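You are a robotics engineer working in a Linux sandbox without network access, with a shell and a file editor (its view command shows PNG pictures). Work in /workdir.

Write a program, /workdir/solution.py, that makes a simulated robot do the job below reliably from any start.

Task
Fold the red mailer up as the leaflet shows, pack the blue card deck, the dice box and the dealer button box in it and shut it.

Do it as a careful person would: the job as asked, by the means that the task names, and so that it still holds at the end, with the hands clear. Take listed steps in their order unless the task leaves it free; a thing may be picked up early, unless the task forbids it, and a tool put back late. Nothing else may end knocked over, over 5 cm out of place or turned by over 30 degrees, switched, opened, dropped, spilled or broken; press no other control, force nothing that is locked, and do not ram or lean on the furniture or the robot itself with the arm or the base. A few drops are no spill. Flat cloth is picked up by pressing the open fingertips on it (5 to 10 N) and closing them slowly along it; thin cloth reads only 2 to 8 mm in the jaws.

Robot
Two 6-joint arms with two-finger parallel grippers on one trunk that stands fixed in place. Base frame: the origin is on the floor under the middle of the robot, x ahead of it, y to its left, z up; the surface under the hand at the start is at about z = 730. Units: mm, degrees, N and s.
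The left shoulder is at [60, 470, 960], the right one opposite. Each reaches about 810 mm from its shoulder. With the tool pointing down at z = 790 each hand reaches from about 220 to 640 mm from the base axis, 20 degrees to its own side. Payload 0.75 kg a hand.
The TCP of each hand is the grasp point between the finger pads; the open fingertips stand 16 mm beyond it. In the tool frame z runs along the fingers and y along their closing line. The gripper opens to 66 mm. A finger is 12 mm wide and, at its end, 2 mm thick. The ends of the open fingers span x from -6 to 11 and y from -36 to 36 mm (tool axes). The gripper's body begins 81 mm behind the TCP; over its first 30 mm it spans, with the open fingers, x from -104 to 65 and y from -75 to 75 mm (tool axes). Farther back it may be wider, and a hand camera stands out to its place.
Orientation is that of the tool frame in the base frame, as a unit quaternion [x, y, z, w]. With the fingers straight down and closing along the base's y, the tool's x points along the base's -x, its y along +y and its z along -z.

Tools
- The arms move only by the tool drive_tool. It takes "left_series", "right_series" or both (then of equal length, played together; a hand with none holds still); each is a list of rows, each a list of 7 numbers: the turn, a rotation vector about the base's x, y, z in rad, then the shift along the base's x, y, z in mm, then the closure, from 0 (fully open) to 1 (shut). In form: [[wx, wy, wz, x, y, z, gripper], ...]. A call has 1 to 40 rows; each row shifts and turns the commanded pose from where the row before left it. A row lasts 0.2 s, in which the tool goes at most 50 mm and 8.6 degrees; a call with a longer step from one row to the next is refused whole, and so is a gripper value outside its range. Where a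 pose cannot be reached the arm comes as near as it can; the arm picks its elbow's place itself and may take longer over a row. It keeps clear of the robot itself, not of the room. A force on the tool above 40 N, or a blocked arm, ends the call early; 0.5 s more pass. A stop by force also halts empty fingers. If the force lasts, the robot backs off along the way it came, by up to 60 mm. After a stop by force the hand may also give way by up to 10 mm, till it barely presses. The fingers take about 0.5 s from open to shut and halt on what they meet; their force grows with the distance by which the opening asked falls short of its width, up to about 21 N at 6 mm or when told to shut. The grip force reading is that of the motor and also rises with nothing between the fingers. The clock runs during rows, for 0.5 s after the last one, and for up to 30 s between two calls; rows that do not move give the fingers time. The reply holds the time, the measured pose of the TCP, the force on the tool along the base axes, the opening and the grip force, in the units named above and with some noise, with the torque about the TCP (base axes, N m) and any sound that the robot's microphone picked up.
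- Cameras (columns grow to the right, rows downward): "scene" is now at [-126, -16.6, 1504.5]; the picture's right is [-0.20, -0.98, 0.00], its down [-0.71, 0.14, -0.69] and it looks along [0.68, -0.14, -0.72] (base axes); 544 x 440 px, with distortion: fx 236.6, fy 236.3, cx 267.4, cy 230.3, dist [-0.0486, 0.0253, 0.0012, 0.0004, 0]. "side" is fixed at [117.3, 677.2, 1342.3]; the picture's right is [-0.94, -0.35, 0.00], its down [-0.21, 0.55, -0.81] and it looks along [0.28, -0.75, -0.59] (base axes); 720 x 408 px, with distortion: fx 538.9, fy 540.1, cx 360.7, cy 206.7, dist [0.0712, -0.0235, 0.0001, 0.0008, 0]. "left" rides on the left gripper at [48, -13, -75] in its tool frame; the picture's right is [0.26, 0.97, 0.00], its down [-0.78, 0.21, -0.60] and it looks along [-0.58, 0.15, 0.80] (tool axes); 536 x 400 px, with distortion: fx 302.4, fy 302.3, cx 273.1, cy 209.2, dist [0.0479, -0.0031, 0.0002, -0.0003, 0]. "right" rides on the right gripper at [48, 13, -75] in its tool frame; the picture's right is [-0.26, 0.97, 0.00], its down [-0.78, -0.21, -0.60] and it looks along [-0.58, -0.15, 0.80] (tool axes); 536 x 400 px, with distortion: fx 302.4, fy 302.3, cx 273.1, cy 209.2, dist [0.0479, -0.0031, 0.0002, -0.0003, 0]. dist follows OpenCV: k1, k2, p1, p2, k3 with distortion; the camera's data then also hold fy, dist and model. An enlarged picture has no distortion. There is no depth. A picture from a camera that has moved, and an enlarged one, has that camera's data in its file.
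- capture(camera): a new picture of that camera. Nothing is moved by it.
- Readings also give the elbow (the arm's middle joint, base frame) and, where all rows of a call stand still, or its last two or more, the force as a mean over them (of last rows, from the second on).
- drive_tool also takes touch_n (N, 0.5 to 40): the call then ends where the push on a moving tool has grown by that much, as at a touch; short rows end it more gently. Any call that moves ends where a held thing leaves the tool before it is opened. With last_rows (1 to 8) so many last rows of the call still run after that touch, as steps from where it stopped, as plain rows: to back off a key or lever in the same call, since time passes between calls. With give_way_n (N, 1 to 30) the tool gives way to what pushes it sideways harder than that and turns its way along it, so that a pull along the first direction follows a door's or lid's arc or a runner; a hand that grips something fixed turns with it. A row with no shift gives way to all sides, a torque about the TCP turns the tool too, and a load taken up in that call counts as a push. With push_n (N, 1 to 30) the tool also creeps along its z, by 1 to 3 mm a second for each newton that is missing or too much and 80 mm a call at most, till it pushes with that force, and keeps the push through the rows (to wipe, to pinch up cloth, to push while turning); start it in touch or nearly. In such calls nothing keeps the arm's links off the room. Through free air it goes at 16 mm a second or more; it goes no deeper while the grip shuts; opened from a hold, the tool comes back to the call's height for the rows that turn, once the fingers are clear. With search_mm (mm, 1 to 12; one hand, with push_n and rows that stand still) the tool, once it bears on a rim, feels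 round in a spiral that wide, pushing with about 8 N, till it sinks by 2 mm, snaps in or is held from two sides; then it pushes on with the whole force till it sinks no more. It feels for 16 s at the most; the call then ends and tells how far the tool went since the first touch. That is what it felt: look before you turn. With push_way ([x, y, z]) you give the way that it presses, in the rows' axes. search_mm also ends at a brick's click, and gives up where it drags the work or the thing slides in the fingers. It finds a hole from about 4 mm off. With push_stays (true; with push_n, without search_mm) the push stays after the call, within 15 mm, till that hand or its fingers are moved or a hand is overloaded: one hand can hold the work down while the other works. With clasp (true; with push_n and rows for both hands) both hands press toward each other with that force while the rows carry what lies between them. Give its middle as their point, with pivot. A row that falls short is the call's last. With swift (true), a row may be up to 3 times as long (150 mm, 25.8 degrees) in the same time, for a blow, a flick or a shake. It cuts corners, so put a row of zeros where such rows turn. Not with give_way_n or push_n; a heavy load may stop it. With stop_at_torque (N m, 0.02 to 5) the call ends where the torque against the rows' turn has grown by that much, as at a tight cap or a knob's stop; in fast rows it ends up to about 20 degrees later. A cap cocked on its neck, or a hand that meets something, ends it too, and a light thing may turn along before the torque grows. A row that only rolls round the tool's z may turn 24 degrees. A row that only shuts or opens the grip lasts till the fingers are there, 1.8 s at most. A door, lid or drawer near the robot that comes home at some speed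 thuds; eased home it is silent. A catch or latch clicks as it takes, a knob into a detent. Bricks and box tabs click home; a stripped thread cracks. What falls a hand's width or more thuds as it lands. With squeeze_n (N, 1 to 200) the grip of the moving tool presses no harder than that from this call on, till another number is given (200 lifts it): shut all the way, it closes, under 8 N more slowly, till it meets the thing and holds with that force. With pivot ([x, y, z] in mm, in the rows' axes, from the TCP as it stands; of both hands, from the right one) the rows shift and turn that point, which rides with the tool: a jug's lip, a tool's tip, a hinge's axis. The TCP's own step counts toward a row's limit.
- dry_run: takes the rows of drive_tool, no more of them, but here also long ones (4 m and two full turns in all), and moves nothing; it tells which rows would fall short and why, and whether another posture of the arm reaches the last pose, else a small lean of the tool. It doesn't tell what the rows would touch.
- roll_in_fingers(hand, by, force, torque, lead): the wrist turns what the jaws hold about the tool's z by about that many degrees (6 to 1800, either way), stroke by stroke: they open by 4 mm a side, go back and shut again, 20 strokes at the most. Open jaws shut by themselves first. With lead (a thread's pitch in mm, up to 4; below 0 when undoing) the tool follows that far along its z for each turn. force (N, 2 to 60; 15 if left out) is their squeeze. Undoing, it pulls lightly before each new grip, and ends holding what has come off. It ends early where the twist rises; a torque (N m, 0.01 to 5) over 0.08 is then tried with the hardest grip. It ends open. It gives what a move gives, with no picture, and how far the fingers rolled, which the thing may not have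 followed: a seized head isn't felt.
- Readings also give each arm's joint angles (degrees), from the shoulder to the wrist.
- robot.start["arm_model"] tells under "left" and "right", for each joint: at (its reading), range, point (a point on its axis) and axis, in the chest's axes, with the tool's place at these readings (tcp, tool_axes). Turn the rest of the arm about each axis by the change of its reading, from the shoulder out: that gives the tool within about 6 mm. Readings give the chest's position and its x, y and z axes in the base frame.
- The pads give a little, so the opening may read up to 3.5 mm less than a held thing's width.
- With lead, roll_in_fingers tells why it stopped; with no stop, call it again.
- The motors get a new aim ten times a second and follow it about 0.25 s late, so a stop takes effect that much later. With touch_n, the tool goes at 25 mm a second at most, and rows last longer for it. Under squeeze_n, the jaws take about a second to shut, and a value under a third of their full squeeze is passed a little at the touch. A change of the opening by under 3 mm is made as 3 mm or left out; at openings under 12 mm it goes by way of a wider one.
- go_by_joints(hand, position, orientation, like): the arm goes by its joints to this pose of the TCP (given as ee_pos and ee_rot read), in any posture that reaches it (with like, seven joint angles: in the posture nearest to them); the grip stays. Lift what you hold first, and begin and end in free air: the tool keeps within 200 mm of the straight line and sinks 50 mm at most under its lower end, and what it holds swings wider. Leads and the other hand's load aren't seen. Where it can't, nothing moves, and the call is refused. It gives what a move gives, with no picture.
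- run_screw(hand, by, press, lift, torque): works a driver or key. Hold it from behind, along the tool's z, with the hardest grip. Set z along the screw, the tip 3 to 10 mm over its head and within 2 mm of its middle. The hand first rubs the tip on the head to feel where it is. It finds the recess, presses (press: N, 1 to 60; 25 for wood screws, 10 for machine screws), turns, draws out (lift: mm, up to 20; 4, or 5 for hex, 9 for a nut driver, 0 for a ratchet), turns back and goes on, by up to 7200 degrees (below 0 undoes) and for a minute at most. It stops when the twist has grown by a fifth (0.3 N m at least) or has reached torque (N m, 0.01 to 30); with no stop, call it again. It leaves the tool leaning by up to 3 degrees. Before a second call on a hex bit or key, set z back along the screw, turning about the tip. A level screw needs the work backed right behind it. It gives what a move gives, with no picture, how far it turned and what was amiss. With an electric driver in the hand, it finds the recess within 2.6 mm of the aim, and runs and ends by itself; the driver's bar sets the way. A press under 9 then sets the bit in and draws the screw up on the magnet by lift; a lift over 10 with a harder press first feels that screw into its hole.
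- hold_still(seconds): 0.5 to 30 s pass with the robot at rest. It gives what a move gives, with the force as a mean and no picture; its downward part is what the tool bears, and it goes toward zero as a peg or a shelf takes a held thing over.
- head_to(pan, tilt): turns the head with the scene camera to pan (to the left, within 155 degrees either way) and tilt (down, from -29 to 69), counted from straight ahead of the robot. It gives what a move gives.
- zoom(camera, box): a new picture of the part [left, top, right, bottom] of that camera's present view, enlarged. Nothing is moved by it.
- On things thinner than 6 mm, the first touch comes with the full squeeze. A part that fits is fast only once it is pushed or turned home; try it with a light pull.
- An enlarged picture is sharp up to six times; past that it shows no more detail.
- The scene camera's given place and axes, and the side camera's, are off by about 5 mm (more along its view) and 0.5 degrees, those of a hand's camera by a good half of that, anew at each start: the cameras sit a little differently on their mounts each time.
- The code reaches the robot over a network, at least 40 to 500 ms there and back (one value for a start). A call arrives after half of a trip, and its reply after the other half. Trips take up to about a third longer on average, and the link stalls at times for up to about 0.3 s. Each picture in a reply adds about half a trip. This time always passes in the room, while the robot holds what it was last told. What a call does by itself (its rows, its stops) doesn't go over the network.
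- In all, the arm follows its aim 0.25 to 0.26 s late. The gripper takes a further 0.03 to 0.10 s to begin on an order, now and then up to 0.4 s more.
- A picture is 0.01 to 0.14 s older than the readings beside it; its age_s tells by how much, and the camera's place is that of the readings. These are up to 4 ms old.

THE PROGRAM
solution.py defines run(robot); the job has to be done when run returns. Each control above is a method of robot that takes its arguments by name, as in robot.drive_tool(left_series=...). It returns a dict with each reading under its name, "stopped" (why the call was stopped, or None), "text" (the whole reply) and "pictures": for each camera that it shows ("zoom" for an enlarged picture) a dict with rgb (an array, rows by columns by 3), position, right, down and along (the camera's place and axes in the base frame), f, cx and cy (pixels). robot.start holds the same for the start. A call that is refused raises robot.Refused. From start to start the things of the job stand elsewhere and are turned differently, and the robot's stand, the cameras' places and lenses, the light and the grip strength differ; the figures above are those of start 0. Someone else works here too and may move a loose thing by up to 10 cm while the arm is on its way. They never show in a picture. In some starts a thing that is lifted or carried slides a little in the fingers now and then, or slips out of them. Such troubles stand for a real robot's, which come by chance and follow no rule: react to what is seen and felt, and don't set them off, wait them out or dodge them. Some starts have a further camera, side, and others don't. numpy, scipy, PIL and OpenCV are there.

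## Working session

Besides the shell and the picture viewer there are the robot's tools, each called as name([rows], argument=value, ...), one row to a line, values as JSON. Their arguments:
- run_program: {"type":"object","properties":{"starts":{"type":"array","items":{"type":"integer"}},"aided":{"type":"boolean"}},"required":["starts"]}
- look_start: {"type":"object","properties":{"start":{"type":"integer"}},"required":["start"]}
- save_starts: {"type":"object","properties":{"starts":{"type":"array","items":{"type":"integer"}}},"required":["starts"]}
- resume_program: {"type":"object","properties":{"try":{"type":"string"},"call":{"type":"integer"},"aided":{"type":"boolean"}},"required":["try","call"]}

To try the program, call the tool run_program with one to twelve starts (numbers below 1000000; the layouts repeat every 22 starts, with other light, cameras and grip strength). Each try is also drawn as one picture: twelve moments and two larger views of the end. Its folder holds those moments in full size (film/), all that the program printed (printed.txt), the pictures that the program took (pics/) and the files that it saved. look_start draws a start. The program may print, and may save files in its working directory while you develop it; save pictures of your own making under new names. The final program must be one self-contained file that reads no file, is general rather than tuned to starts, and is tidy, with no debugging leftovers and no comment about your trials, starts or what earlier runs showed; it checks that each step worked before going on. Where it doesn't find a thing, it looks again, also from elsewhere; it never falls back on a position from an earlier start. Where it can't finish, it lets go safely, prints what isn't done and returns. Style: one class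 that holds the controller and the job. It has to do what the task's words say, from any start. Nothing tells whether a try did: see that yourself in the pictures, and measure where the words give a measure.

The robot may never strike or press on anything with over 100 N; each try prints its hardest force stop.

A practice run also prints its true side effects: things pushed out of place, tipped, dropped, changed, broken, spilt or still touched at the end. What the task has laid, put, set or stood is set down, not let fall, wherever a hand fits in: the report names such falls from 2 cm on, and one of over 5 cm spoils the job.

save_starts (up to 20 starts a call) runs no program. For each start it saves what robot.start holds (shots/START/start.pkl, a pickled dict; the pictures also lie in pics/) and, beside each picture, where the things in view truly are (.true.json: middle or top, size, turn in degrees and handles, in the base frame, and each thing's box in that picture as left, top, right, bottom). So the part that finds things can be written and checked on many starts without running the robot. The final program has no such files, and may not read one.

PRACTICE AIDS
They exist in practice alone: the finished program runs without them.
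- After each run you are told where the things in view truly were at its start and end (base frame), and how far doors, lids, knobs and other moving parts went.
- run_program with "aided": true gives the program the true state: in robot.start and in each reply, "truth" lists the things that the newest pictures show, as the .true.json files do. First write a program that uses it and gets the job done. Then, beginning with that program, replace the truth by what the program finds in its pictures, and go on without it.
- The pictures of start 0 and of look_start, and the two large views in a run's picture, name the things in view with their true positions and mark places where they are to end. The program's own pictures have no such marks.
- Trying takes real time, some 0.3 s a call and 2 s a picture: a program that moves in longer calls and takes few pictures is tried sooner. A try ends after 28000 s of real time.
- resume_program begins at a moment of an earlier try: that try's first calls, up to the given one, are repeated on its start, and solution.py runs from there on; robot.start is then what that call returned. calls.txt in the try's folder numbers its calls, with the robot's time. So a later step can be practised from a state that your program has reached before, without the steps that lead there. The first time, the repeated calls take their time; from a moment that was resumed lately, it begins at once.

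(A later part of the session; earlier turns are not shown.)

View /workdir/runs/052_start3/film.png

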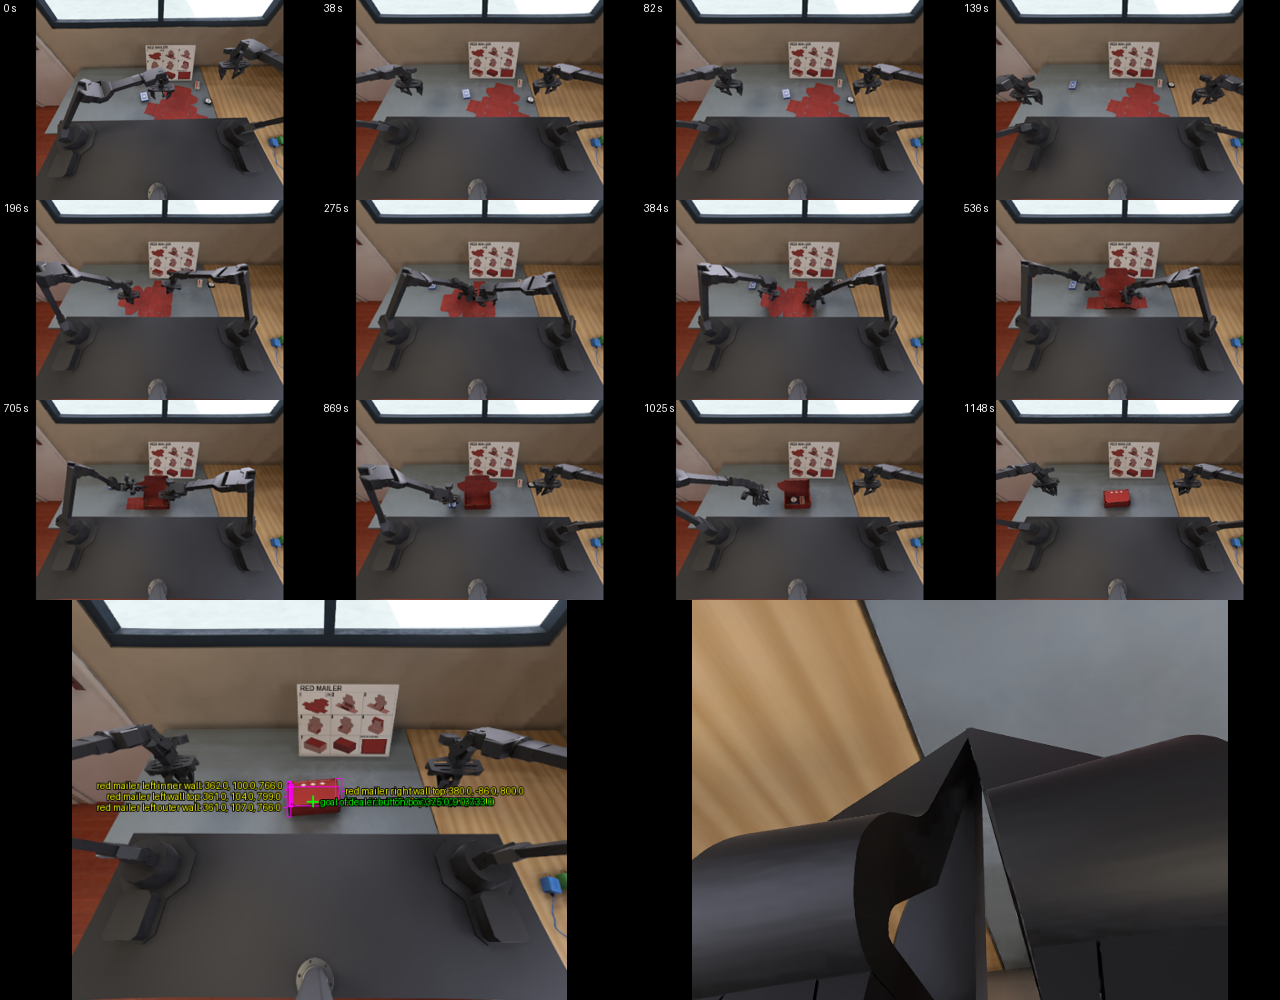

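```bash
cd /workdir && cat src/a_head.py
```

```text
"""Folds the red mailer, packs the three things into it and shuts it.

Lengths are in mm, forces in N. The mailer's own axes have their origin under the middle of its floor:
u runs toward the lid, v to the left and w up. A waypoint is (position, orientation, closure, force).
"""
from functools import partial

import cv2
import numpy as np
from scipy.ndimage import map_coordinates
from scipy.optimize import least_squares
from scipy.spatial.transform import Rotation

SIDE = {'left': 1, 'right': -1}
OTHER = {'left': 'right', 'right': 'left'}
TABLE = 730.0
UP = np.array([0.0, 0.0, 1.0])

# The arm: link lengths, and per joint its friction band, its sag under weight and its give under a push.
UPPER, UPPER_BEND, FORE, HAND = np.hypot(300, 60), np.arctan2(60, 300), 300.0, 199.75
PLAY = np.radians([0.29, 0.63, 0.38, 0.12, 0.12, 0.27])
SAG = np.radians([0, 0.21, 0.15, 1.1, 0.3, 0])
GIVE = 1 / np.array([100.0, 265, 300, 100, 80, 20])
OPENING, TIP = 66.0, 16.0
PLATE_EDGE = [(183, -900, 810), (183, 900, 810), (0, 900, 810), (0, -900, 810)]


def unit(v):
    v = np.asarray(v, float)
    return v / np.linalg.norm(v)


def turn(vector):
    return cv2.Rodrigues(np.asarray(vector, float))[0]


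def turn_of(matrix):
    return Rotation.from_matrix(matrix).as_rotvec()


def rot_x(a):
    c, s = np.cos(a), np.sin(a)
    return np.array([[1, 0, 0], [0, c, -s], [0, s, c]])


def rot_y(a):
    c, s = np.cos(a), np.sin(a)
    return np.array([[c, 0, s], [0, 1, 0], [-s, 0, c]])


def rot_z(a):
    c, s = np.cos(a), np.sin(a)
    return np.array([[c, -s, 0], [s, c, 0], [0, 0, 1]])


def frame(z, y):
    """The tool's orientation with its fingers along z, closing as nearly along y as may be."""
    z = unit(z)
    y = unit(np.asarray(y, float) - z * np.dot(y, z))
    return np.column_stack([np.cross(y, z), y, z])


def lean(tilt, toward):
    """The direction that leans from straight down by `tilt` degrees toward the bearing `toward`."""
    t, a = np.radians([tilt, toward])
    return np.array([np.sin(t) * np.cos(a), np.sin(t) * np.sin(a), -np.cos(t)])


def wrap(angle, period=360):
    return (angle + period / 2) % period - period / 2


def chain(hand, q):
    """The TCP, the tool's orientation, and a point on and the direction of each joint's axis."""
    s = -SIDE[hand]
    shoulder_turn = rot_z(s * q[0])
    fore_turn = shoulder_turn @ rot_y(q[1] + q[2])
    wrist_turn = fore_turn @ rot_z(s * q[3])
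    R = wrist_turn @ rot_y(q[4]) @ rot_z(s * q[5])
    shoulder = np.array([60.0, -470.0 * s, 960.0])
    elbow = shoulder + (shoulder_turn @ rot_y(q[1] + UPPER_BEND))[:, 2] * UPPER
    wrist = elbow + fore_turn[:, 2] * FORE
    axes = [s * UP, shoulder_turn[:, 1], shoulder_turn[:, 1], s * fore_turn[:, 2], wrist_turn[:, 1], s * R[:, 2]]
    return wrist + R[:, 2] * HAND, R, np.array([shoulder, shoulder, elbow, wrist, wrist, wrist]), np.array(axes)


def forward(hand, q):
    return chain(hand, q)[:2]


def inverse(hand, p, R):
    s = -SIDE[hand]
    w = p - R[:, 2] * HAND - [60.0, -470.0 * s, 960.0]
    heading, out = np.arctan2(w[1], w[0]), np.hypot(w[0], w[1])
    bend = np.arccos(np.clip((w @ w - UPPER ** 2 - FORE ** 2) / (2 * UPPER * FORE), -1, 1))
    slant = np.arctan2(out, w[2]) - np.arctan2(FORE * np.sin(bend), UPPER + FORE * np.cos(bend))
    M = (rot_z(heading) @ rot_y(slant + bend)).T @ R
    return np.array([s * heading, slant - UPPER_BEND, bend + UPPER_BEND, s * np.arctan2(M[1, 2], M[0, 2]),
                     np.arccos(np.clip(M[2, 2], -1, 1)), s * np.arctan2(M[2, 1], -M[2, 0])])


def weight_torque(hand, q):
    """The torque (N m) of the arm's own weight at each joint."""
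    p, R, at, axes = chain(hand, q)
    torque = np.zeros(6)
    for centre, mass, n in (((at[1] + at[2]) / 2, 0.9, 2), ((at[2] + at[3]) / 2, 0.7, 3),
                            (p + R @ [-15, 0, -110], 0.7, 6)):
        arm = centre - at[:n]
        torque[:n] += (axes[:n, 0] * arm[:, 1] - axes[:n, 1] * arm[:, 0]) * mass * 9.81e-3
    return torque


def bent(hand, q, errors):
    """The tool's true pose at the joint readings q. Errors: six offsets, six flexes, the shoulder's shift."""
    p, R = forward(hand, q + errors[:6] - errors[6:12] * weight_torque(hand, q))
    return p + errors[12:15], R


def blank_panels():
    """name: (parent, point on the crease, crease axis, outline), all in the flat blank's axes."""
    def both(half):
        return half + [(u, -v) for u, v in half[::-1]]
    panels = {
        'floor': (None, (0, 0), (0, 1), both([(-59, 98), (59, 98)])),
        'front': ('floor', (-59, 0), (0, 1), both([(-115, 0), (-118, 8), (-126.4, 12.5), (-126.4, 95), (-59, 95)])),
        'back': ('floor', (59, 0), (0, -1), both([(59, 95), (127, 95)])),
        'lid': ('back', (127, 0), (0, -1), both([(127, 87), (241.5, 87)])),
        'tuck': ('lid', (241.5, 0), (0, -1), both([(241.5, 82), (283, 82.2), (292.7, 79.3), (300, 72), (303, 62.5)]))}
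    ear = [(61.5, 95), (62.5, 146), (67, 150.6), (108.7, 150.6), (122.8, 126), (124, 95)]
    wing = [(128.5, 87), (131.6, 98), (137.4, 110), (146.5, 122), (161.4, 135), (178, 145.8), (213.3, 145.8), (234.6, 87)]
    for hand, s in SIDE.items():
        for name, parent, crease, outline in (
                ('front ear', 'front', 95, [(-u, v) for u, v in ear]),
                ('back ear', 'back', 95, ear),
                ('wing', 'lid', 87, wing),
                ('outer', 'floor', 98.3, [(-60, 98), (-60, 166.3), (60, 166.3), (60, 98)]),
                ('top', hand + ' outer', 166.3, [(-56, 166.3), (-56, 173.1), (56, 173.1), (56, 166.3)]),
                ('inner', hand + ' top', 173.1, [(-56, 173.1), (-53, 240), (53, 240), (56, 173.1)])):
            panels[hand + ' ' + name] = (parent, (0, s * crease), (s, 0), [(u, s * v) for u, v in outline])
    return panels


PANELS = blank_panels()
CREASES = list(PANELS)[1:]
CARD = 3.0


def fold(angles):
    """Each panel's turn and shift in the mailer's axes, for crease angles in degrees."""
    placed = {}
    for name, (parent, point, axis, _) in PANELS.items():
        R0, p0 = placed[parent] if parent else (np.eye(3), UP * CARD / 2)
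        R = turn(np.radians(angles.get(name, 0)) * np.array([*axis, 0.0]))
        point = np.array([*point, 0.0])
        placed[name] = R0 @ R, p0 + R0 @ (point - R @ point)
    return placed


def outline_samples(pitch=4.0):
    """Short pieces of all outlines: their panel, middle, half length, outward normal and if they show the flutes."""
    pieces = []
    for k, (name, (_, _, _, outline)) in enumerate(PANELS.items()):
        corners = np.array(outline, 'f4')
        sense = np.sign(cv2.contourArea(corners, True))
        for a, b in zip(corners, np.roll(corners, -1, 0)):
            n = int(np.ceil(np.linalg.norm(b - a) / pitch))
            for t in (np.arange(n) + 0.5) / n:
                middle, out = a + (b - a) * t, sense * unit([b[1] - a[1], a[0] - b[0]])
                beyond = tuple(map(float, middle + out))
                crease = any(cv2.pointPolygonTest(np.array(p[3], 'f4'), beyond, False) > 0 for p in PANELS.values())
                pieces.append((k, [*middle, 0], [*(b - a) / n / 2, 0], [*out, 0], not crease and abs(out[0]) > 0.6))
    return [np.array(column) for column in zip(*pieces)]


def panel_tables():
    """A raster of each panel's area in the flat blank, and which creases carry which panel."""
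    areas, carried = np.zeros((len(PANELS), 640, 640), 'u1'), np.zeros((len(PANELS), len(CREASES)))
    for k, name in enumerate(PANELS):
        cv2.fillPoly(areas[k], [np.round(np.array(PANELS[name][3]) + 320).astype('i4')], 1)
        while name != 'floor':
            carried[k, CREASES.index(name)] = 1
            name = PANELS[name][0]
    return areas, carried


EDGE_OF, EDGE_AT, EDGE_HALF, EDGE_OUT, EDGE_FLUTED = outline_samples()
AREAS, CARRIED = panel_tables()


def placed_panels(state):
    """All panels' turns and shifts in the base frame. A state is x, y, heading and the crease angles."""
    M = rot_z(np.radians(state[2]))
    turns, shifts = zip(*fold(dict(zip(CREASES, state[3:]))).values())
    return M @ np.array(turns), np.array(shifts) @ M.T + [state[0], state[1], TABLE]


def project(view, points):
    d = (np.asarray(points, float) - view['place']) @ view['axes'].T
    return view['centre'] + view['f'] * d[..., :2] / np.maximum(d[..., 2:], 5)


def shifted(view, by):
    """The view with its camera shifted by by[:3] and turned by by[3:]."""
    return dict(view, place=view['place'] + by[:3], axes=view['axes'] @ turn(by[3:]).T)


def true_camera(view, errors):
    """A camera's true place and axes. A hand's errors are those of its arm, then of its camera's mount."""
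    place, axes = view['given']
    if view['camera'] == 'scene':
        return place + errors[:3], axes @ turn(errors[3:]).T
    (read_p, read_R), (p, R) = forward(view['camera'], view['joints']), bent(view['camera'], view['joints'], errors)
    return p + R @ (read_R.T @ (place - read_p) + errors[15:18]), axes @ read_R @ turn(errors[18:]).T @ R.T


def overhead(view, middle, size, pitch, angle=0.0):
    """The view redrawn as from straight above: the level plane round `middle` at `pitch` mm a pixel."""
    c, s = np.cos(np.radians(angle)), np.sin(np.radians(angle))
    size = tuple(int(side / pitch) for side in size)
    plan = dict(place=view['place'], axes=np.array([[c, s, 0], [s, -c, 0], [0, 0, -1]]), centre=np.zeros(2),
                f=(view['place'][2] - middle[2]) / pitch)
    plan['centre'] = (np.array(size) - 1) / 2 - project(plan, middle)
    to_plan, to_view = (np.array([[v['f'], 0, v['centre'][0]], [0, v['f'], v['centre'][1]], [0, 0, 1]]) @ v['axes']
                        for v in (plan, view))
    for key in ('rgb', 'card', 'clear'):
        plan[key] = cv2.warpPerspective(view[key], to_plan @ np.linalg.inv(to_view), size)
    return plan


def on_level(view, pixel, z):
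    ray = np.array([*(np.asarray(pixel) - view['centre']) / view['f'], 1]) @ view['axes']
    return view['place'] + ray * (z - view['place'][2]) / ray[2]


def draw_mailer(view, state, fine=2):
    """The card as the view would show it (1 red, 0 not), with its edge pieces and which of them are in sight."""
    turns, shifts = placed_panels(state)
    height, width = view['clear'].shape
    image = np.zeros((height * fine, width * fine), 'u1')

    def pixels(points):
        return np.round((np.clip(project(view, points), -2000, 2000) * fine + (fine - 1) / 2) * 16).astype('i4')

    for R, p, (_, _, _, outline) in zip(turns, shifts, PANELS.values()):
        middle = np.array(outline) @ R[:, :2].T + p
        upper, lower = pixels(middle + R[:, 2] * CARD / 2), pixels(middle - R[:, 2] * CARD / 2)
        rims = np.stack([upper, np.roll(upper, 1, 0), np.roll(lower, 1, 0), lower], 1)
        for polygon in (upper, lower, *rims):
            cv2.fillPoly(image, [polygon], 255, shift=4)
    slit = int(2 * fine * view['f'] / max(80, (shifts[0] - view['place']) @ view['axes'][2]))
    image = cv2.morphologyEx(image, cv2.MORPH_CLOSE, np.ones((2 * slit + 1, 2 * slit + 1), 'u1'))
    at, half, out = (np.einsum('nij,nj->ni', turns[EDGE_OF], v) for v in (EDGE_AT, EDGE_HALF, EDGE_OUT))
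    at += shifts[EDGE_OF]
    ray = at - view['place']
    seen = ray @ view['axes'][2] > 30
    for k, (R, p) in enumerate(zip(turns, shifts)):
        reach = ((p - view['place']) @ R[:, 2]) / (ray @ R[:, 2] + 1e-9)
        hit = np.clip((view['place'] + ray * reach[:, None] - p) @ R[:, :2] + 320.5, 0, 639).astype(int)
        seen &= ~((reach > 0) & ((1 - reach) * np.linalg.norm(ray, axis=1) > 3) & (AREAS[k, hit[:, 1], hit[:, 0]] > 0))
    cut = seen & EDGE_FLUTED & ((ray * out).sum(1) < 0) & (at[:, 2] > TABLE + 6)
    across = turns[EDGE_OF, :, 2] * CARD * 0.4
    corners = np.stack([at + half + across, at - half + across, at - half - across, at + half - across], 1)
    cv2.fillPoly(image, list(pixels(corners[cut])), 80, shift=4)
    return cv2.resize(image, (width, height), interpolation=cv2.INTER_AREA).astype('f4') / 255, at, half, seen


def blur(image, sigma):
    return cv2.GaussianBlur(image, (0, 0), sigma)


def match_edges(view, state, scale, reach):
    """Slides the drawn edges across the picture: the pieces that were found, where, and their normals."""
    drawn, at, half, seen = draw_mailer(view, state)
    pieces = np.nonzero(seen)[0]
    middle = project(view, at[pieces])
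    normal = (project(view, at[pieces] + half[pieces]) - middle)[:, ::-1] * [1, -1]
    normal /= np.linalg.norm(normal, axis=1, keepdims=True) + 1e-9
    n = int(reach / scale * 2)

    def profile(image, count):
        along = middle[:, None] + normal[:, None] * (np.arange(-count, count + 1) * scale / 2)[:, None]
        return map_coordinates(image, [along[..., 1], along[..., 0]], order=1)

    pattern = profile(blur(drawn, 0.8 * scale), 8)
    shown, clear = (np.lib.stride_tricks.sliding_window_view(profile(image, n + 8), 17, axis=1)
                    for image in (blur(view['card'], 0.5 * scale), view['clear']))
    cost = (clear * (shown - pattern[:, None]) ** 2).mean(2) + (1 - clear.mean(2)) * pattern.var(1)[:, None] * 0.8
    rows = np.arange(len(pieces))
    best = (cost + pattern.var(1)[:, None] * 0.3 * np.linspace(-1, 1, 2 * n + 1) ** 2).argmin(1)
    inner = np.clip(best, 1, 2 * n - 1)
    before, here, after = (cost[rows, inner + k] for k in (-1, 0, 1))
    offset = (inner - n + np.clip((before - after) / (2 * (before - 2 * here + after) + 1e-9), -1, 1)) * scale / 2
    centred = np.abs(np.diff(pattern[:, 4:13], axis=1)).sum(1) > 0.3
    usable = centred & (clear[rows, best].min(1) > 0.9) & (clear[:, n, 8] > 0.5)
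    found = usable & (best == inner) & (here < 0.7 * pattern.var(1))
    return pieces[found], (middle + normal * offset[:, None])[found], normal[found], usable.sum()


def edge_misses(view, state, pieces, targets, normals):
    """How far the pieces lie from their matches, and how that changes with the state and with the camera."""
    turns, shifts = placed_panels(state)
    at = np.einsum('nij,nj->ni', turns[EDGE_OF[pieces]], EDGE_AT[pieces]) + shifts[EDGE_OF[pieces]]
    d = (at - view['place']) @ view['axes'].T
    pull = np.c_[normals, -(normals * d[:, :2]).sum(1) / d[:, 2]] * (view['f'] / d[:, 2:]) @ view['axes']
    hinge = np.array([R @ [*p[1], 0] for R, p in zip(turns, PANELS.values())]) + shifts
    axis = np.array([R @ [*p[2], 0] for R, p in zip(turns, PANELS.values())])
    swing = np.einsum('nki,ni->nk', np.cross(axis[1:], at[:, None] - hinge[1:]), pull) * CARRIED[EDGE_OF[pieces]]
    by_state = np.c_[pull[:, :2], np.radians(np.c_[np.cross(at - shifts[0], pull)[:, 2], swing])]
    by_camera = -np.c_[pull, np.cross(at - view['place'], pull)]
    return ((project(view, at) - targets) * normals).sum(1), by_state, by_camera


def fit_mailer(views, state, spread, passes, expected=None):
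    """Fits the state, and each camera's error, to the views; `spread` is how far each value may be expected to stray.

    Gives the state, the cameras' errors, their joint covariance, and the number and share of the edges that fit."""
    n = len(state)
    prior = np.r_[state if expected is None else expected, np.zeros(6 * len(views))]
    stiffness = np.diag(1 / np.concatenate([spread, *(view['spread'] for view in views)]) ** 2)
    x = np.r_[state, prior[n:]]
    for scale, reach in passes:
        matches = [match_edges(shifted(view, x[n + 6 * k:][:6]), x[:n], scale, reach) for k, view in enumerate(views)]
        for width in (reach / 2, reach / 4, reach / 6, reach / 6):
            normal, gradient, good = stiffness.copy(), stiffness @ (x - prior), 0
            for k, (view, match) in enumerate(zip(views, matches)):
                miss, by_state, by_camera = edge_misses(shifted(view, x[n + 6 * k:][:6]), x[:n], *match[:3])
                slope = np.zeros((len(miss), len(x)))
                slope[:, :n], slope[:, n + 6 * k:n + 6 * k + 6] = by_state, by_camera
                weight = 0.4 / scale ** 2 / (1 + (miss / (1.5 * width)) ** 2) ** 2
                normal += slope.T * weight @ slope
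                gradient += slope.T @ (weight * miss)
                good += int((np.abs(miss) < 1.5).sum())
            x = x - np.linalg.solve(normal, gradient)
    return x[:n], x[n:].reshape(-1, 6), np.linalg.inv(normal), good, good / max(1, sum(m[3] for m in matches))


def mismatch(views, state):
    """How much of the views the drawn card gets wrong, in mm² at the mailer."""
    total = 0.0
    for view in views:
        wrong = blur((draw_mailer(view, state, 1)[0] - view['card']) * view['clear'], 1.2) ** 2
        total += wrong.sum() * (np.linalg.norm(view['place'] - [*state[:2], TABLE]) / view['f']) ** 2
    return total


def search_mailer(view, state, headings):
    """The place and heading at which the mailer, folded as in `state`, covers the most card and the least else."""
    plan = overhead(view, np.array([330.0, 0.0, TABLE]), (1100, 1500), 4)
    evidence = (2 * plan['card'] - 1) * plan['clear']
    best = (-np.inf, state)
    for heading in headings:
        trial = np.r_[330.0, 0.0, heading, state[3:]]
        drawn = draw_mailer(plan, trial, 1)[0]
        x, y, w, h = cv2.boundingRect((drawn > 0).astype('u1'))
        _, score, _, (i, j) = cv2.minMaxLoc(cv2.matchTemplate(evidence, drawn[y:y + h, x:x + w], cv2.TM_CCORR))
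        if score > best[0]:
            best = score, trial + np.r_[4 * (i - x), -4 * (j - y), np.zeros(len(state) - 2)]
    return best[1]


def block(x, y, z):
    return np.array([(a, b, c) for a in np.linspace(*x, 3) for b in np.linspace(*y, 3) for c in np.linspace(*z, 3)])


def hand_parts(hand, opening):
    """Convex pieces that hold the gripper, as points in the tool's axes."""
    finger = np.vstack([block((-7, 11), (-1, 3), (TIP, TIP)), block((-27, 27), (-1, 25), (-80, -42))])
    finger[:, 1] += opening / 2
    return [finger, finger * [1, -1, 1], block((-29, 29), (-76, 76), (-102, -76)),
            np.vstack([block((-107, -55), (-24, 24), (-130, -82)), block((-30, 0), (-20, 20), (-150, -100))]),
            np.vstack([block((42, 67), (2, 27), (-97, -70)), block((10, 20), (0, 15), (-110, -95))]) * [1, -SIDE[hand], 1],
            block((-42, 32), (-36, 36), (-225, -100))]


# The things to pack: their size, where each goes in the mailer, and how well a picture must match its top.
THINGS = {'blue card deck': (89, 58, 18), 'dice box': (88, 36, 18), 'dealer button box': (54, 54, 17)}
BERTHS = {'blue card deck': (0, 28, 3), 'dice box': (0, -38, 3), 'dealer button box': (0, 28, 21)}
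LIKENESS = {'blue card deck': 0.62, 'dice box': 0.64, 'dealer button box': 0.82}


def thing_top(name, pitch):
    """The print on a thing's top, its length along the columns."""
    length, width = THINGS[name][:2]
    v, u = np.mgrid[0.25 - width / 2:width / 2:0.5, 0.25 - length / 2:length / 2:0.5]

    def box(half_length, half_width, middle=0):
        return (np.abs(u) < half_length) & (np.abs(v - middle) < half_width)

    white = (200, 200, 200)
    if name == 'blue card deck':
        ground = (45, 75, 150)
        marks = [(box(38, 25), white), (box(32, 19), ground), (box(28, 16), white), (box(26.5, 14.5), ground),
                 (np.hypot(u, v) < 10.5, white)]
    elif name == 'dice box':
        ground = (200, 195, 175)
        marks = [(box(37, 6.2, 6.5) & (np.abs(wrap(u, 15.3)) < 6.2), (170, 55, 60)),
                 (box(37, 2, 6.5) & (np.abs(wrap(u, 15.3)) < 2), ground), (box(35, 4, -10), (140, 137, 125))]
    else:
        ground = (45, 45, 50)
        marks = [(np.hypot(u, v) < 23, white), (box(18, 3.5), (130, 130, 130))]
    top = np.full((*u.shape, 3), ground, 'f4')
    for where, colour in marks:
        top[where] = colour
    return cv2.resize(blur(top, 1.6), (int(length / pitch), int(width / pitch)), interpolation=cv2.INTER_AREA)


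def match_thing(view, name, middle, span, pitch, angles):
    """The best match of a thing's top within `span` of `middle` (its top's height): the score, and x, y, bearing."""
    top, best = thing_top(name, pitch), (-1.0, None)
    filled = np.where(view['clear'][..., None] > 0.5, view['rgb'], np.median(view['rgb'], (0, 1))).astype('f4')
    view = dict(view, rgb=blur(filled, max(0.3, 0.4 * pitch * view['f'] / np.linalg.norm(view['place'] - middle))))
    for angle in angles:
        plan = overhead(view, middle, np.array(THINGS[name][:2]) + 2 * span, pitch, angle)
        scores = cv2.matchTemplate(plan['rgb'], top, cv2.TM_CCOEFF_NORMED)
        scores *= cv2.matchTemplate(plan['clear'], np.ones_like(top[..., 0]), cv2.TM_CCORR) > 0.7 * top[..., 0].size
        _, score, _, corner = cv2.minMaxLoc(scores)
        if score > best[0]:
            best = score, np.r_[on_level(plan, corner + (np.array(top.shape[1::-1]) - 1) / 2, middle[2])[:2], angle]
    return best


# Poses of the left hand from which it looks at the flat blank to find its own errors: place, fingers, closing line.
SURVEY = [((420, 280, 890), (0.34, -0.93, -0.17), (-0.76, -0.37, 0.54)),
          ((400, 130, 890), (-0.66, -0.38, -0.64), (-0.44, 0.89, -0.08)),
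          ((280, 30, 905), (0.06, -0.07, -1.0), (-0.17, 0.98, -0.08)),
          ((380, 80, 890), (0.54, 0.45, -0.71), (0.64, -0.77, 0.0)),
          ((440, 100, 925), (0.06, -0.07, -1.0), (0.17, -0.98, 0.08)),
          ((320, 180, 915), (0.0, -0.5, -0.87), (0.77, 0.56, -0.32)),
          ((310, 270, 890), (-0.17, -0.97, -0.17), (-0.56, 0.24, -0.79))]
ARM_SPREAD = np.r_[np.radians([2] * 6), np.radians([0.01, 0.15, 0.15, 0.4, 0.4, 0.4]), 2, 2, 2]
CAMERA_SPREAD = {'hand': np.repeat([2.5, np.radians(0.35)], 3), 'scene': np.repeat([6, np.radians(0.6)], 3)}
FIRST_PASSES = [(6, 48), (4, 28), (2, 12), (1, 6), (1, 4)]
FAR_LIMIT = 606
CROSSWISE, SQUARE = np.array([355.0, -10.0, 89.0]), np.array([358.0, 0.0, 0.0])
```

```bash
cd /workdir && cat src/b_motion.py src/c_see.py
```

```text
class Packer:
    """Drives the two arms, keeps track of the mailer and does the job."""

    def __init__(self, robot):
        self.robot = robot
        self.now = robot.start
        self.errors = {'left': np.zeros(21), 'right': np.zeros(21), 'scene': np.zeros(6)}
        self.press = {h: np.zeros(3) for h in SIDE}
        self.grip = {h: 1 - self.width(h) / OPENING for h in SIDE}
        self.command, self.aim, self.wish, self.way = {}, {}, {}, {}
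        for h in SIDE:
            self.resync(h)
        self.scene = None
        self.state = np.zeros(3 + len(CREASES))
        self.slack = np.full(len(CREASES), 0.3)
        self.things = {}
        self.packed = []
        self.clicks = 0
        self.exits = {}
        self.slant = 0

    # ---- Moving the arms

    def joints(self, hand):
        return np.radians(np.delete(self.now[hand + '_joint angles'], 2))

    def width(self, hand):
        return self.now[hand + '_gripper_width']

    def pose(self, hand):
        return bent(hand, self.joints(hand), self.errors[hand])

    def resync(self, hand, sagging=True):
        """Takes up the arm's command anew from its readings, as after a stop."""
        q = self.joints(hand)
        self.command[hand] = forward(hand, q + sagging * SAG * weight_torque(hand, q))
        self.aim[hand], self.wish[hand], self.way[hand] = self.pose(hand), q, np.zeros(6)
        self.press[hand] = np.zeros(3)

    def steps(self, hand, path, speed, spin):
        """Cuts a path of waypoints into steps of one row each."""
        (p, R), g, f = self.aim[hand], self.grip[hand], self.press[hand]
        out = []
        for p1, R1, g1, f1 in path:
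            g1 = g if g1 is None else g1
            f1 = -f1 * UP if np.isscalar(f1) else np.asarray(f1, float)
            q, q1 = inverse(hand, p, R), inverse(hand, p1, R1)
            w = turn_of(R1 @ R.T)
            by_joints = np.degrees(np.linalg.norm(w)) > 35 or abs(q1[5] - q[5]) > np.pi
            swing = np.degrees(max(np.linalg.norm(w), by_joints * abs(q1[5] - q[5]) * 1.2))
            n = int(np.ceil(max(np.linalg.norm(p1 - p) / speed, swing / spin, np.linalg.norm(f1 - f) / 5, 1)))
            for k in np.arange(1, n + 1) / n:
                Rk = forward(hand, q + (q1 - q) * k)[1] if by_joints else turn(w * k) @ R
                out.append((p + (p1 - p) * k, Rk, g1, f + (f1 - f) * k))
            p, R, g, f = p1, R1, g1, f1
        return out

    def rows(self, hand, steps):
        """Rows that bring the true tool to the steps, making up for the joints' errors, sag, friction and give."""
        rows, errors = [], self.errors[hand]
        for p, R, g, f in steps:
            q = inverse(hand, p - errors[12:15], R)
            load = weight_torque(hand, q)
            _, _, at, axes = chain(hand, q)
            push = np.cross(axes, p + R[:, 2] * TIP - at) @ f / 1000
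            q = q - errors[:6] + errors[6:12] * load
            self.way[hand] = np.clip(self.way[hand] + (q - self.wish[hand]) / np.radians(0.1), -1, 1)
            goal_p, goal_R = forward(hand, q + SAG * load + PLAY * self.way[hand] + GIVE * push)
            last_p, last_R = self.command[hand]
            w, d = turn_of(goal_R @ last_R.T), goal_p - last_p
            w, d = w / max(1, np.linalg.norm(w) / 0.149), d / max(1, np.linalg.norm(d) / 49.5)
            rows.append([float(x) for x in (*w, *d, np.clip(g, 0, 1))])
            self.command[hand] = last_p + d, turn(w) @ last_R
            self.wish[hand], self.aim[hand], self.grip[hand], self.press[hand] = q, (p, R), g, f
        return rows

    def move(self, paths, speed=25, spin=6, rest=0, **options):
        """Plays a path for each hand in `paths`. A stop by force raises InterruptedError."""
        steps = {h: self.steps(h, path, speed, spin) for h, path in paths.items()}
        n = max(len(s) for s in steps.values()) + rest
        for i in range(0, n, 40):
            series = {h + '_series': self.rows(h, (s + s[-1:] * n)[i:min(n, i + 40)]) for h, s in steps.items()}
            try:
                self.now = self.robot.drive_tool(**series, **options)
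            except self.robot.Refused as reason:
                for h in steps:
                    self.resync(h)
                raise InterruptedError from reason
            text, stopped = self.now['text'], self.now['stopped']
            self.clicks += text.count('click')
            blocked = bool(stopped) and 'held thing' not in text
            if stopped or 'out of reach' in text:
                for h in steps:
                    self.resync(h, not blocked)
                if blocked:
                    raise InterruptedError
                if stopped:
                    return self.move({h: self.remaining(h, s[i:]) for h, s in steps.items()}, speed, spin, rest, **options)

    def remaining(self, hand, steps):
        """The steps from the one nearest to the tool on."""
        away = [np.linalg.norm(step[0] - self.aim[hand][0]) for step in steps]
        return steps[np.argmin(away):] if steps else [(*self.aim[hand], None, 0)]

    def learn(self, hand):
        """Folds what the joints missed in free air into the command."""
        miss = np.clip(self.joints(hand) - self.wish[hand], -0.02, 0.02)
        self.command[hand] = forward(hand, inverse(hand, *self.command[hand]) + miss * np.abs(self.way[hand]))
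        self.wish[hand] = self.wish[hand] + miss

    def miss(self, hand):
        return self.pose(hand)[0] - self.aim[hand][0]

    def goto(self, paths, tolerance=3.0, tries=2, **options):
        """A move through free air that is corrected till it ends within the tolerance."""
        for _ in range(tries + 1):
            self.move(paths, **options)
            for h in paths:
                self.learn(h)
            paths = {h: [(*self.aim[h], None, 0)] for h in paths if np.linalg.norm(self.miss(h)) > tolerance}
            options = {'rest': 1}
            if not paths:
                break

    def point(self, uvw):
        """A point given in the mailer's axes, in the base frame."""
        return rot_z(np.radians(self.state[2])) @ np.asarray(uvw, float) + [*self.state[:2], TABLE]

    def local(self, point):
        return (point - self.point((0, 0, 0))) @ rot_z(np.radians(self.state[2]))

    def at(self, uvw, fingers, closing, grip=1, finger=0, force=0):
        """The waypoint with a fingertip at uvw: that on the tool's side `finger` (1 or -1), or their middle (0).

        All is in the mailer's axes; a force that is a plain number presses down."""
        M = rot_z(np.radians(self.state[2]))
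        R = M @ frame(fingers, closing)
        force = force if np.isscalar(force) else M @ np.asarray(force, float)
        return self.point(uvw) - R @ [0, finger * OPENING / 2 * (1 - grip), TIP], R, grip, force

    def on(self, panel, angles, point, fingers, closing, grip=1, finger=0, force=0):
        """Like `at`, but with place and directions in the axes of a panel, folded with these angles."""
        R, p = fold(self.angles(angles))[panel]
        return self.at(R @ point + p, R @ fingers, R @ closing, grip, finger, force)

    def tip(self, hand, finger=0):
        """Where that fingertip truly is, in the mailer's axes."""
        p, R = self.pose(hand)
        return self.local(p + R @ [0, finger * self.width(hand) / 2, TIP])

    def retire(self, *hands, out=400, ahead=300):
        """Takes the hands up and aside, out of the head camera's way."""
        paths = {}
        for h in hands:
            p, R = self.aim[h]
            aside = np.array([ahead, SIDE[h] * out, 930.0])
            paths[h] = [(np.array([*p[:2], max(p[2], 880)]), R, None, 0), (aside, frame(-UP, (0, 1, 0)), None, 0)]
        self.move(paths, speed=35, spin=8)

    def release(self, *hands):
        """Takes the hands off the work, by the way out noted for them or else backward, and retires them."""
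        for h in hands:
            p, R = self.aim[h]
            self.move({h: self.exits.pop(h, None) or [(p - 50 * R[:, 2], R, None, 0)]}, speed=14, squeeze_n=200)
        self.retire(*hands)

    # ---- Seeing

    def robot_pieces(self):
        """Convex clouds of points that hold both arms and the plate that they stand on."""
        pieces = [np.array(PLATE_EDGE)]
        for h in SIDE:
            p, R = self.pose(h)
            pieces += [part @ R.T + p for part in hand_parts(h, self.width(h))]
            shoulder, _, elbow, wrist = chain(h, self.joints(h))[2][:4]
            for a, b in ((shoulder, elbow), (elbow, wrist)):
                pieces.append(np.vstack([block((-38, 38), (-38, 38), (-38, 38)) + c for c in np.linspace(a, b, 4)]))
        return pieces

    def view(self, camera, picture):
        """A picture without distortion, with its camera's true place, its map of red card and its clear pixels."""
        rgb, f, centre = picture['rgb'].astype('f4'), picture['f'], np.array([picture['cx'], picture['cy']])
        clear = np.ones(rgb.shape[:2], 'f4')
        if 'dist' in picture:
            lens, ideal = (np.array([[f, 0, centre[0]], [0, fy, centre[1]], [0, 0, 1]]) for fy in (picture['fy'], f))
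            rgb, clear = (cv2.undistort(image, lens, np.asarray(picture['dist']), None, ideal) for image in (rgb, clear))
        given = picture['position'], np.array([picture[k] for k in ('right', 'down', 'along')])
        q = self.joints(camera) if camera in SIDE else None
        view = dict(camera=camera, rgb=rgb, f=f, centre=centre, given=given, joints=q,
                    spread=np.repeat([1.5, 0.006] if camera in SIDE else [0.05, 0.0001], 3))
        view['place'], view['axes'] = true_camera(view, self.errors[camera])
        for piece in self.robot_pieces():
            ahead = piece[(piece - view['place']) @ view['axes'][2] > 12]
            if len(ahead) > 2:
                cv2.fillConvexPoly(clear, cv2.convexHull(np.round(project(view, ahead)).astype('i4')), 0)
        view['clear'] = cv2.erode(clear, np.ones((7, 7), 'u1'))
        redness = (rgb[..., 0] - rgb[..., 1]) / (rgb[..., 0] + rgb[..., 1] + 8)
        shown = redness[view['clear'] > 0.5]
        red, plain = np.median(np.r_[shown[shown > 0.34], 0.5]), np.median(np.r_[shown[shown < 0.12], 0.0])
        view['card'] = np.clip((redness - plain) / (red - plain) * 1.4 - 0.2, 0, 1).astype('f4')
        return view

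    def capture(self, camera):
        return self.view(camera, self.robot.capture(camera=camera)['pictures'][camera])

    def enlarge(self, points, margin=30):
        """The head camera's enlarged view of the given points."""
        whole, seen = self.scene['size'], project(self.scene, points)
        part = max((np.ptp(seen, axis=0) + margin * self.scene['f'] / 450) / whole)
        half = whole / 2 * min(part, 1)
        middle = np.clip((seen.min(0) + seen.max(0)) / 2, half, whole - half)
        box = [float(x) for x in (*middle - half, *middle + half)]
        return self.view('scene', self.robot.zoom(camera='scene', box=box)['pictures']['zoom'])

    def mailer_view(self, margin=30):
        turns, shifts = placed_panels(self.state)
        corners = np.vstack([np.array(p[3]) @ R[:, :2].T + s for p, R, s in zip(PANELS.values(), turns, shifts)])
        return self.enlarge(np.maximum(corners, [220, -2000, 0]), margin)

    def table_view(self):
        return self.enlarge(block((220, 620), (-430, 430), (TABLE, TABLE)))

    def angle(self, crease):
        return self.state[3 + CREASES.index(crease)]

    def angles(self, changes=()):
        return {**dict(zip(CREASES, self.state[3:])), **dict(changes)}

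    def spot(self, panel, point, changes=()):
        R, p = fold(self.angles(changes))[panel]
        return R @ point + p

    def expect(self, angles):
        """Notes the angles at which creases should now stand, for the next look to start from."""
        for crease, angle in angles.items():
            self.state[3 + CREASES.index(crease)] = angle
            self.slack[CREASES.index(crease)] = 8

    def settle(self, views, state, ranges):
        """Fits the mailer near `state`, trying each crease in `ranges` at all of its angles there."""
        expected, spread = state, np.r_[15, 15, 6, self.slack]
        state = fit_mailer(views, state, np.r_[spread[:3], np.minimum(self.slack, 1.5)], [(4, 32), (2, 12)])[0]
        for _ in range(2):
            for crease, (low, high) in ranges.items():
                k = 3 + CREASES.index(crease)
                trials = np.tile(state, (int((high - low) / 5) + 2, 1))
                trials[1:, k] = np.linspace(low, high, len(trials) - 1)
                state = min(trials, key=lambda trial: mismatch(views, trial) + 1.5 * abs(trial[k] - expected[k]))
            state, _, _, good, share = fit_mailer(views, state, spread, [(3, 18), (2, 10), (1, 6), (1, 4)])
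        return state, share * (good > 50)

    def look(self, ranges=None, hands=()):
        """Brings the mailer's state up to date; where it isn't found as expected, it is searched for."""
        ranges = ranges or {}
        for attempt in range(3):
            views = [self.mailer_view(30 + 60 * attempt)] + [self.capture(h) for h in (SIDE if attempt else hands)]
            state, share = self.settle(views, self.state, ranges)
            if share < 0.68:
                headings = self.state[2] + np.arange(-48, 49, 6)
                other = self.settle(views, search_mailer(self.table_view(), self.state, headings), ranges)
                state, share = max((state, share), other, key=lambda fit: fit[1])
            if share > 0.55:
                self.state = state
                return
        raise RuntimeError('the mailer is not seen as it should be')

    def hover(self, paths_of, tolerance=6):
        """Brings hands over the mailer and looks again; tells if it still lies where it did."""
        before = self.state[:3].copy()
        self.goto(paths_of, tolerance, speed=30, spin=8)
        self.look()
        return np.abs(self.state[:3] - before).max() < 8

    def find_blank(self):
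        """Finds the flat blank anywhere on the table; gives the head camera's view of it."""
        for _ in range(3):
            self.state = search_mailer(self.table_view(), self.state, range(-180, 180, 6))
            view = self.mailer_view(50)
            view['spread'] = CAMERA_SPREAD['scene']
            self.state, _, _, good, share = fit_mailer([view], self.state, np.r_[30, 30, 10, self.slack], FIRST_PASSES)
            if good > 100 and share > 0.6:
                return view
        raise RuntimeError('the flat mailer is not found')

    def sighting(self, view):
        """Where a camera truly is by its view of the flat blank, and how firmly that is known; None if unclear."""
        place, axes = true_camera(view, self.errors[view['camera']])
        view = dict(view, place=place, axes=axes, spread=np.repeat([20, 0.07], 3))
        for nudge in np.vstack([np.zeros(3), axes * 0.09, axes * -0.09]):
            start = shifted(view, np.r_[0, 0, 0, nudge])
            _, error, cover, good, share = fit_mailer([start], self.state, np.full(len(self.state), 1e-3), FIRST_PASSES)
            if good > 60 and share > 0.75:
                found = shifted(start, error[0])
                scatter = np.diag(np.repeat([0.5, 0.002], 3) ** 2) * (view['camera'] in SIDE)
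                return view, found['place'], found['axes'], np.linalg.inv(np.linalg.cholesky(cover[-6:, -6:] + scatter))

    def solve_errors(self, views):
        """Sets the errors of arms and cameras, and the blank's pose, that best explain the views; tells if they do."""
        sightings = [s for s in map(self.sighting, views) if s]
        spread = np.r_[np.tile(np.r_[ARM_SPREAD, CAMERA_SPREAD['hand']], 2), CAMERA_SPREAD['scene'], 15, 15, 2]
        middle = np.array([*self.state[:2], 0])

        def split(x):
            left, right, scene, blank = np.split(x * spread, [21, 42, 48])
            return {'left': left, 'right': right, 'scene': scene}, blank

        def misses(x):
            errors, blank = split(x)
            M, out = rot_z(np.radians(blank[2])), []
            for view, place, axes, firmness in sightings:
                p, A = true_camera(view, errors[view['camera']])
                out.append(firmness @ np.r_[p - M @ (place - middle) - middle - [*blank[:2], 0], turn_of(A.T @ axes @ M.T)])
            return np.array(out)

        x, weights = np.zeros(len(spread)), np.ones((len(sightings), 1))
        for _ in range(3):
            x = least_squares(lambda x: np.r_[x, (misses(x) * weights).ravel()], x, method='lm', ftol=1e-3).x
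            weights = 1 / np.sqrt(1 + (misses(x) ** 2).mean(1, keepdims=True) / 3)
        self.errors, blank = split(x)
        self.state[:3] += blank
        sound = [s[0]['camera'] for s, weight in zip(sightings, weights) if weight > 0.6]
        return 'scene' in sound and min(map(sound.count, SIDE)) >= 5

    def calibrate(self):
        """Each hand looks at the flat blank from several poses, which tells where hands and cameras truly are."""
        self.robot.head_to(pan=0, tilt=58)
        self.retire(*SIDE)
        whole = self.capture('scene')
        self.scene = {key: whole[key] for key in ('place', 'axes', 'f', 'centre')}
        self.scene['size'] = np.array(whole['clear'].shape[::-1], float)
        for _ in range(4):
            views = [self.find_blank()]
            across = np.clip(self.point((70, 0, 0))[1], -60, 60)
            for hand, s in SIDE.items():
                mirror = np.array([1, s, 1])
                for place, fingers, closing in SURVEY:
                    goal = place * mirror + [0, across, 0], frame(fingers * mirror, closing * mirror * s), 0, 0
                    self.move({hand: [goal]}, speed=35, spin=8, rest=2)
                    views.append(self.capture(hand))
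                self.retire(hand)
            before = self.state.copy()
            self.find_blank()
            if np.abs(self.state - before)[:3].max() < 2.5:
                self.solve_errors(views)
                sound = self.solve_errors(views)
                self.aim = {h: self.pose(h) for h in SIDE}
                if sound:
                    return True
        raise RuntimeError('the hands could not be calibrated on the flat mailer')

    def find_thing(self, name):
        """Searches the table for a thing; gives its x, y and bearing."""
        top = TABLE + THINGS[name][2]
        sides = (1, -1) if self.things.get(name, (0, 1 if name == 'blue card deck' else -1))[1] > 0 else (-1, 1)
        for attempt in range(3):
            for s in sides:
                view = self.enlarge(block((200, 640), (-30 * s, 640 * s), (top, top)), 0)
                _, rough = match_thing(view, name, np.array([400, 300 * s, top]), 340, 2.5, range(0, 360, 10))
                score, found = match_thing(view, name, np.array([*rough[:2], top]), 8, 1, rough[2] + np.arange(-10, 11, 2))
                if score > LIKENESS[name]:
                    self.things[name] = found
                    return found
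            self.retire(*SIDE, out=(500, 180, 330)[attempt], ahead=(230, 250, 480)[attempt])
        raise RuntimeError(f'the {name} is not found')
```

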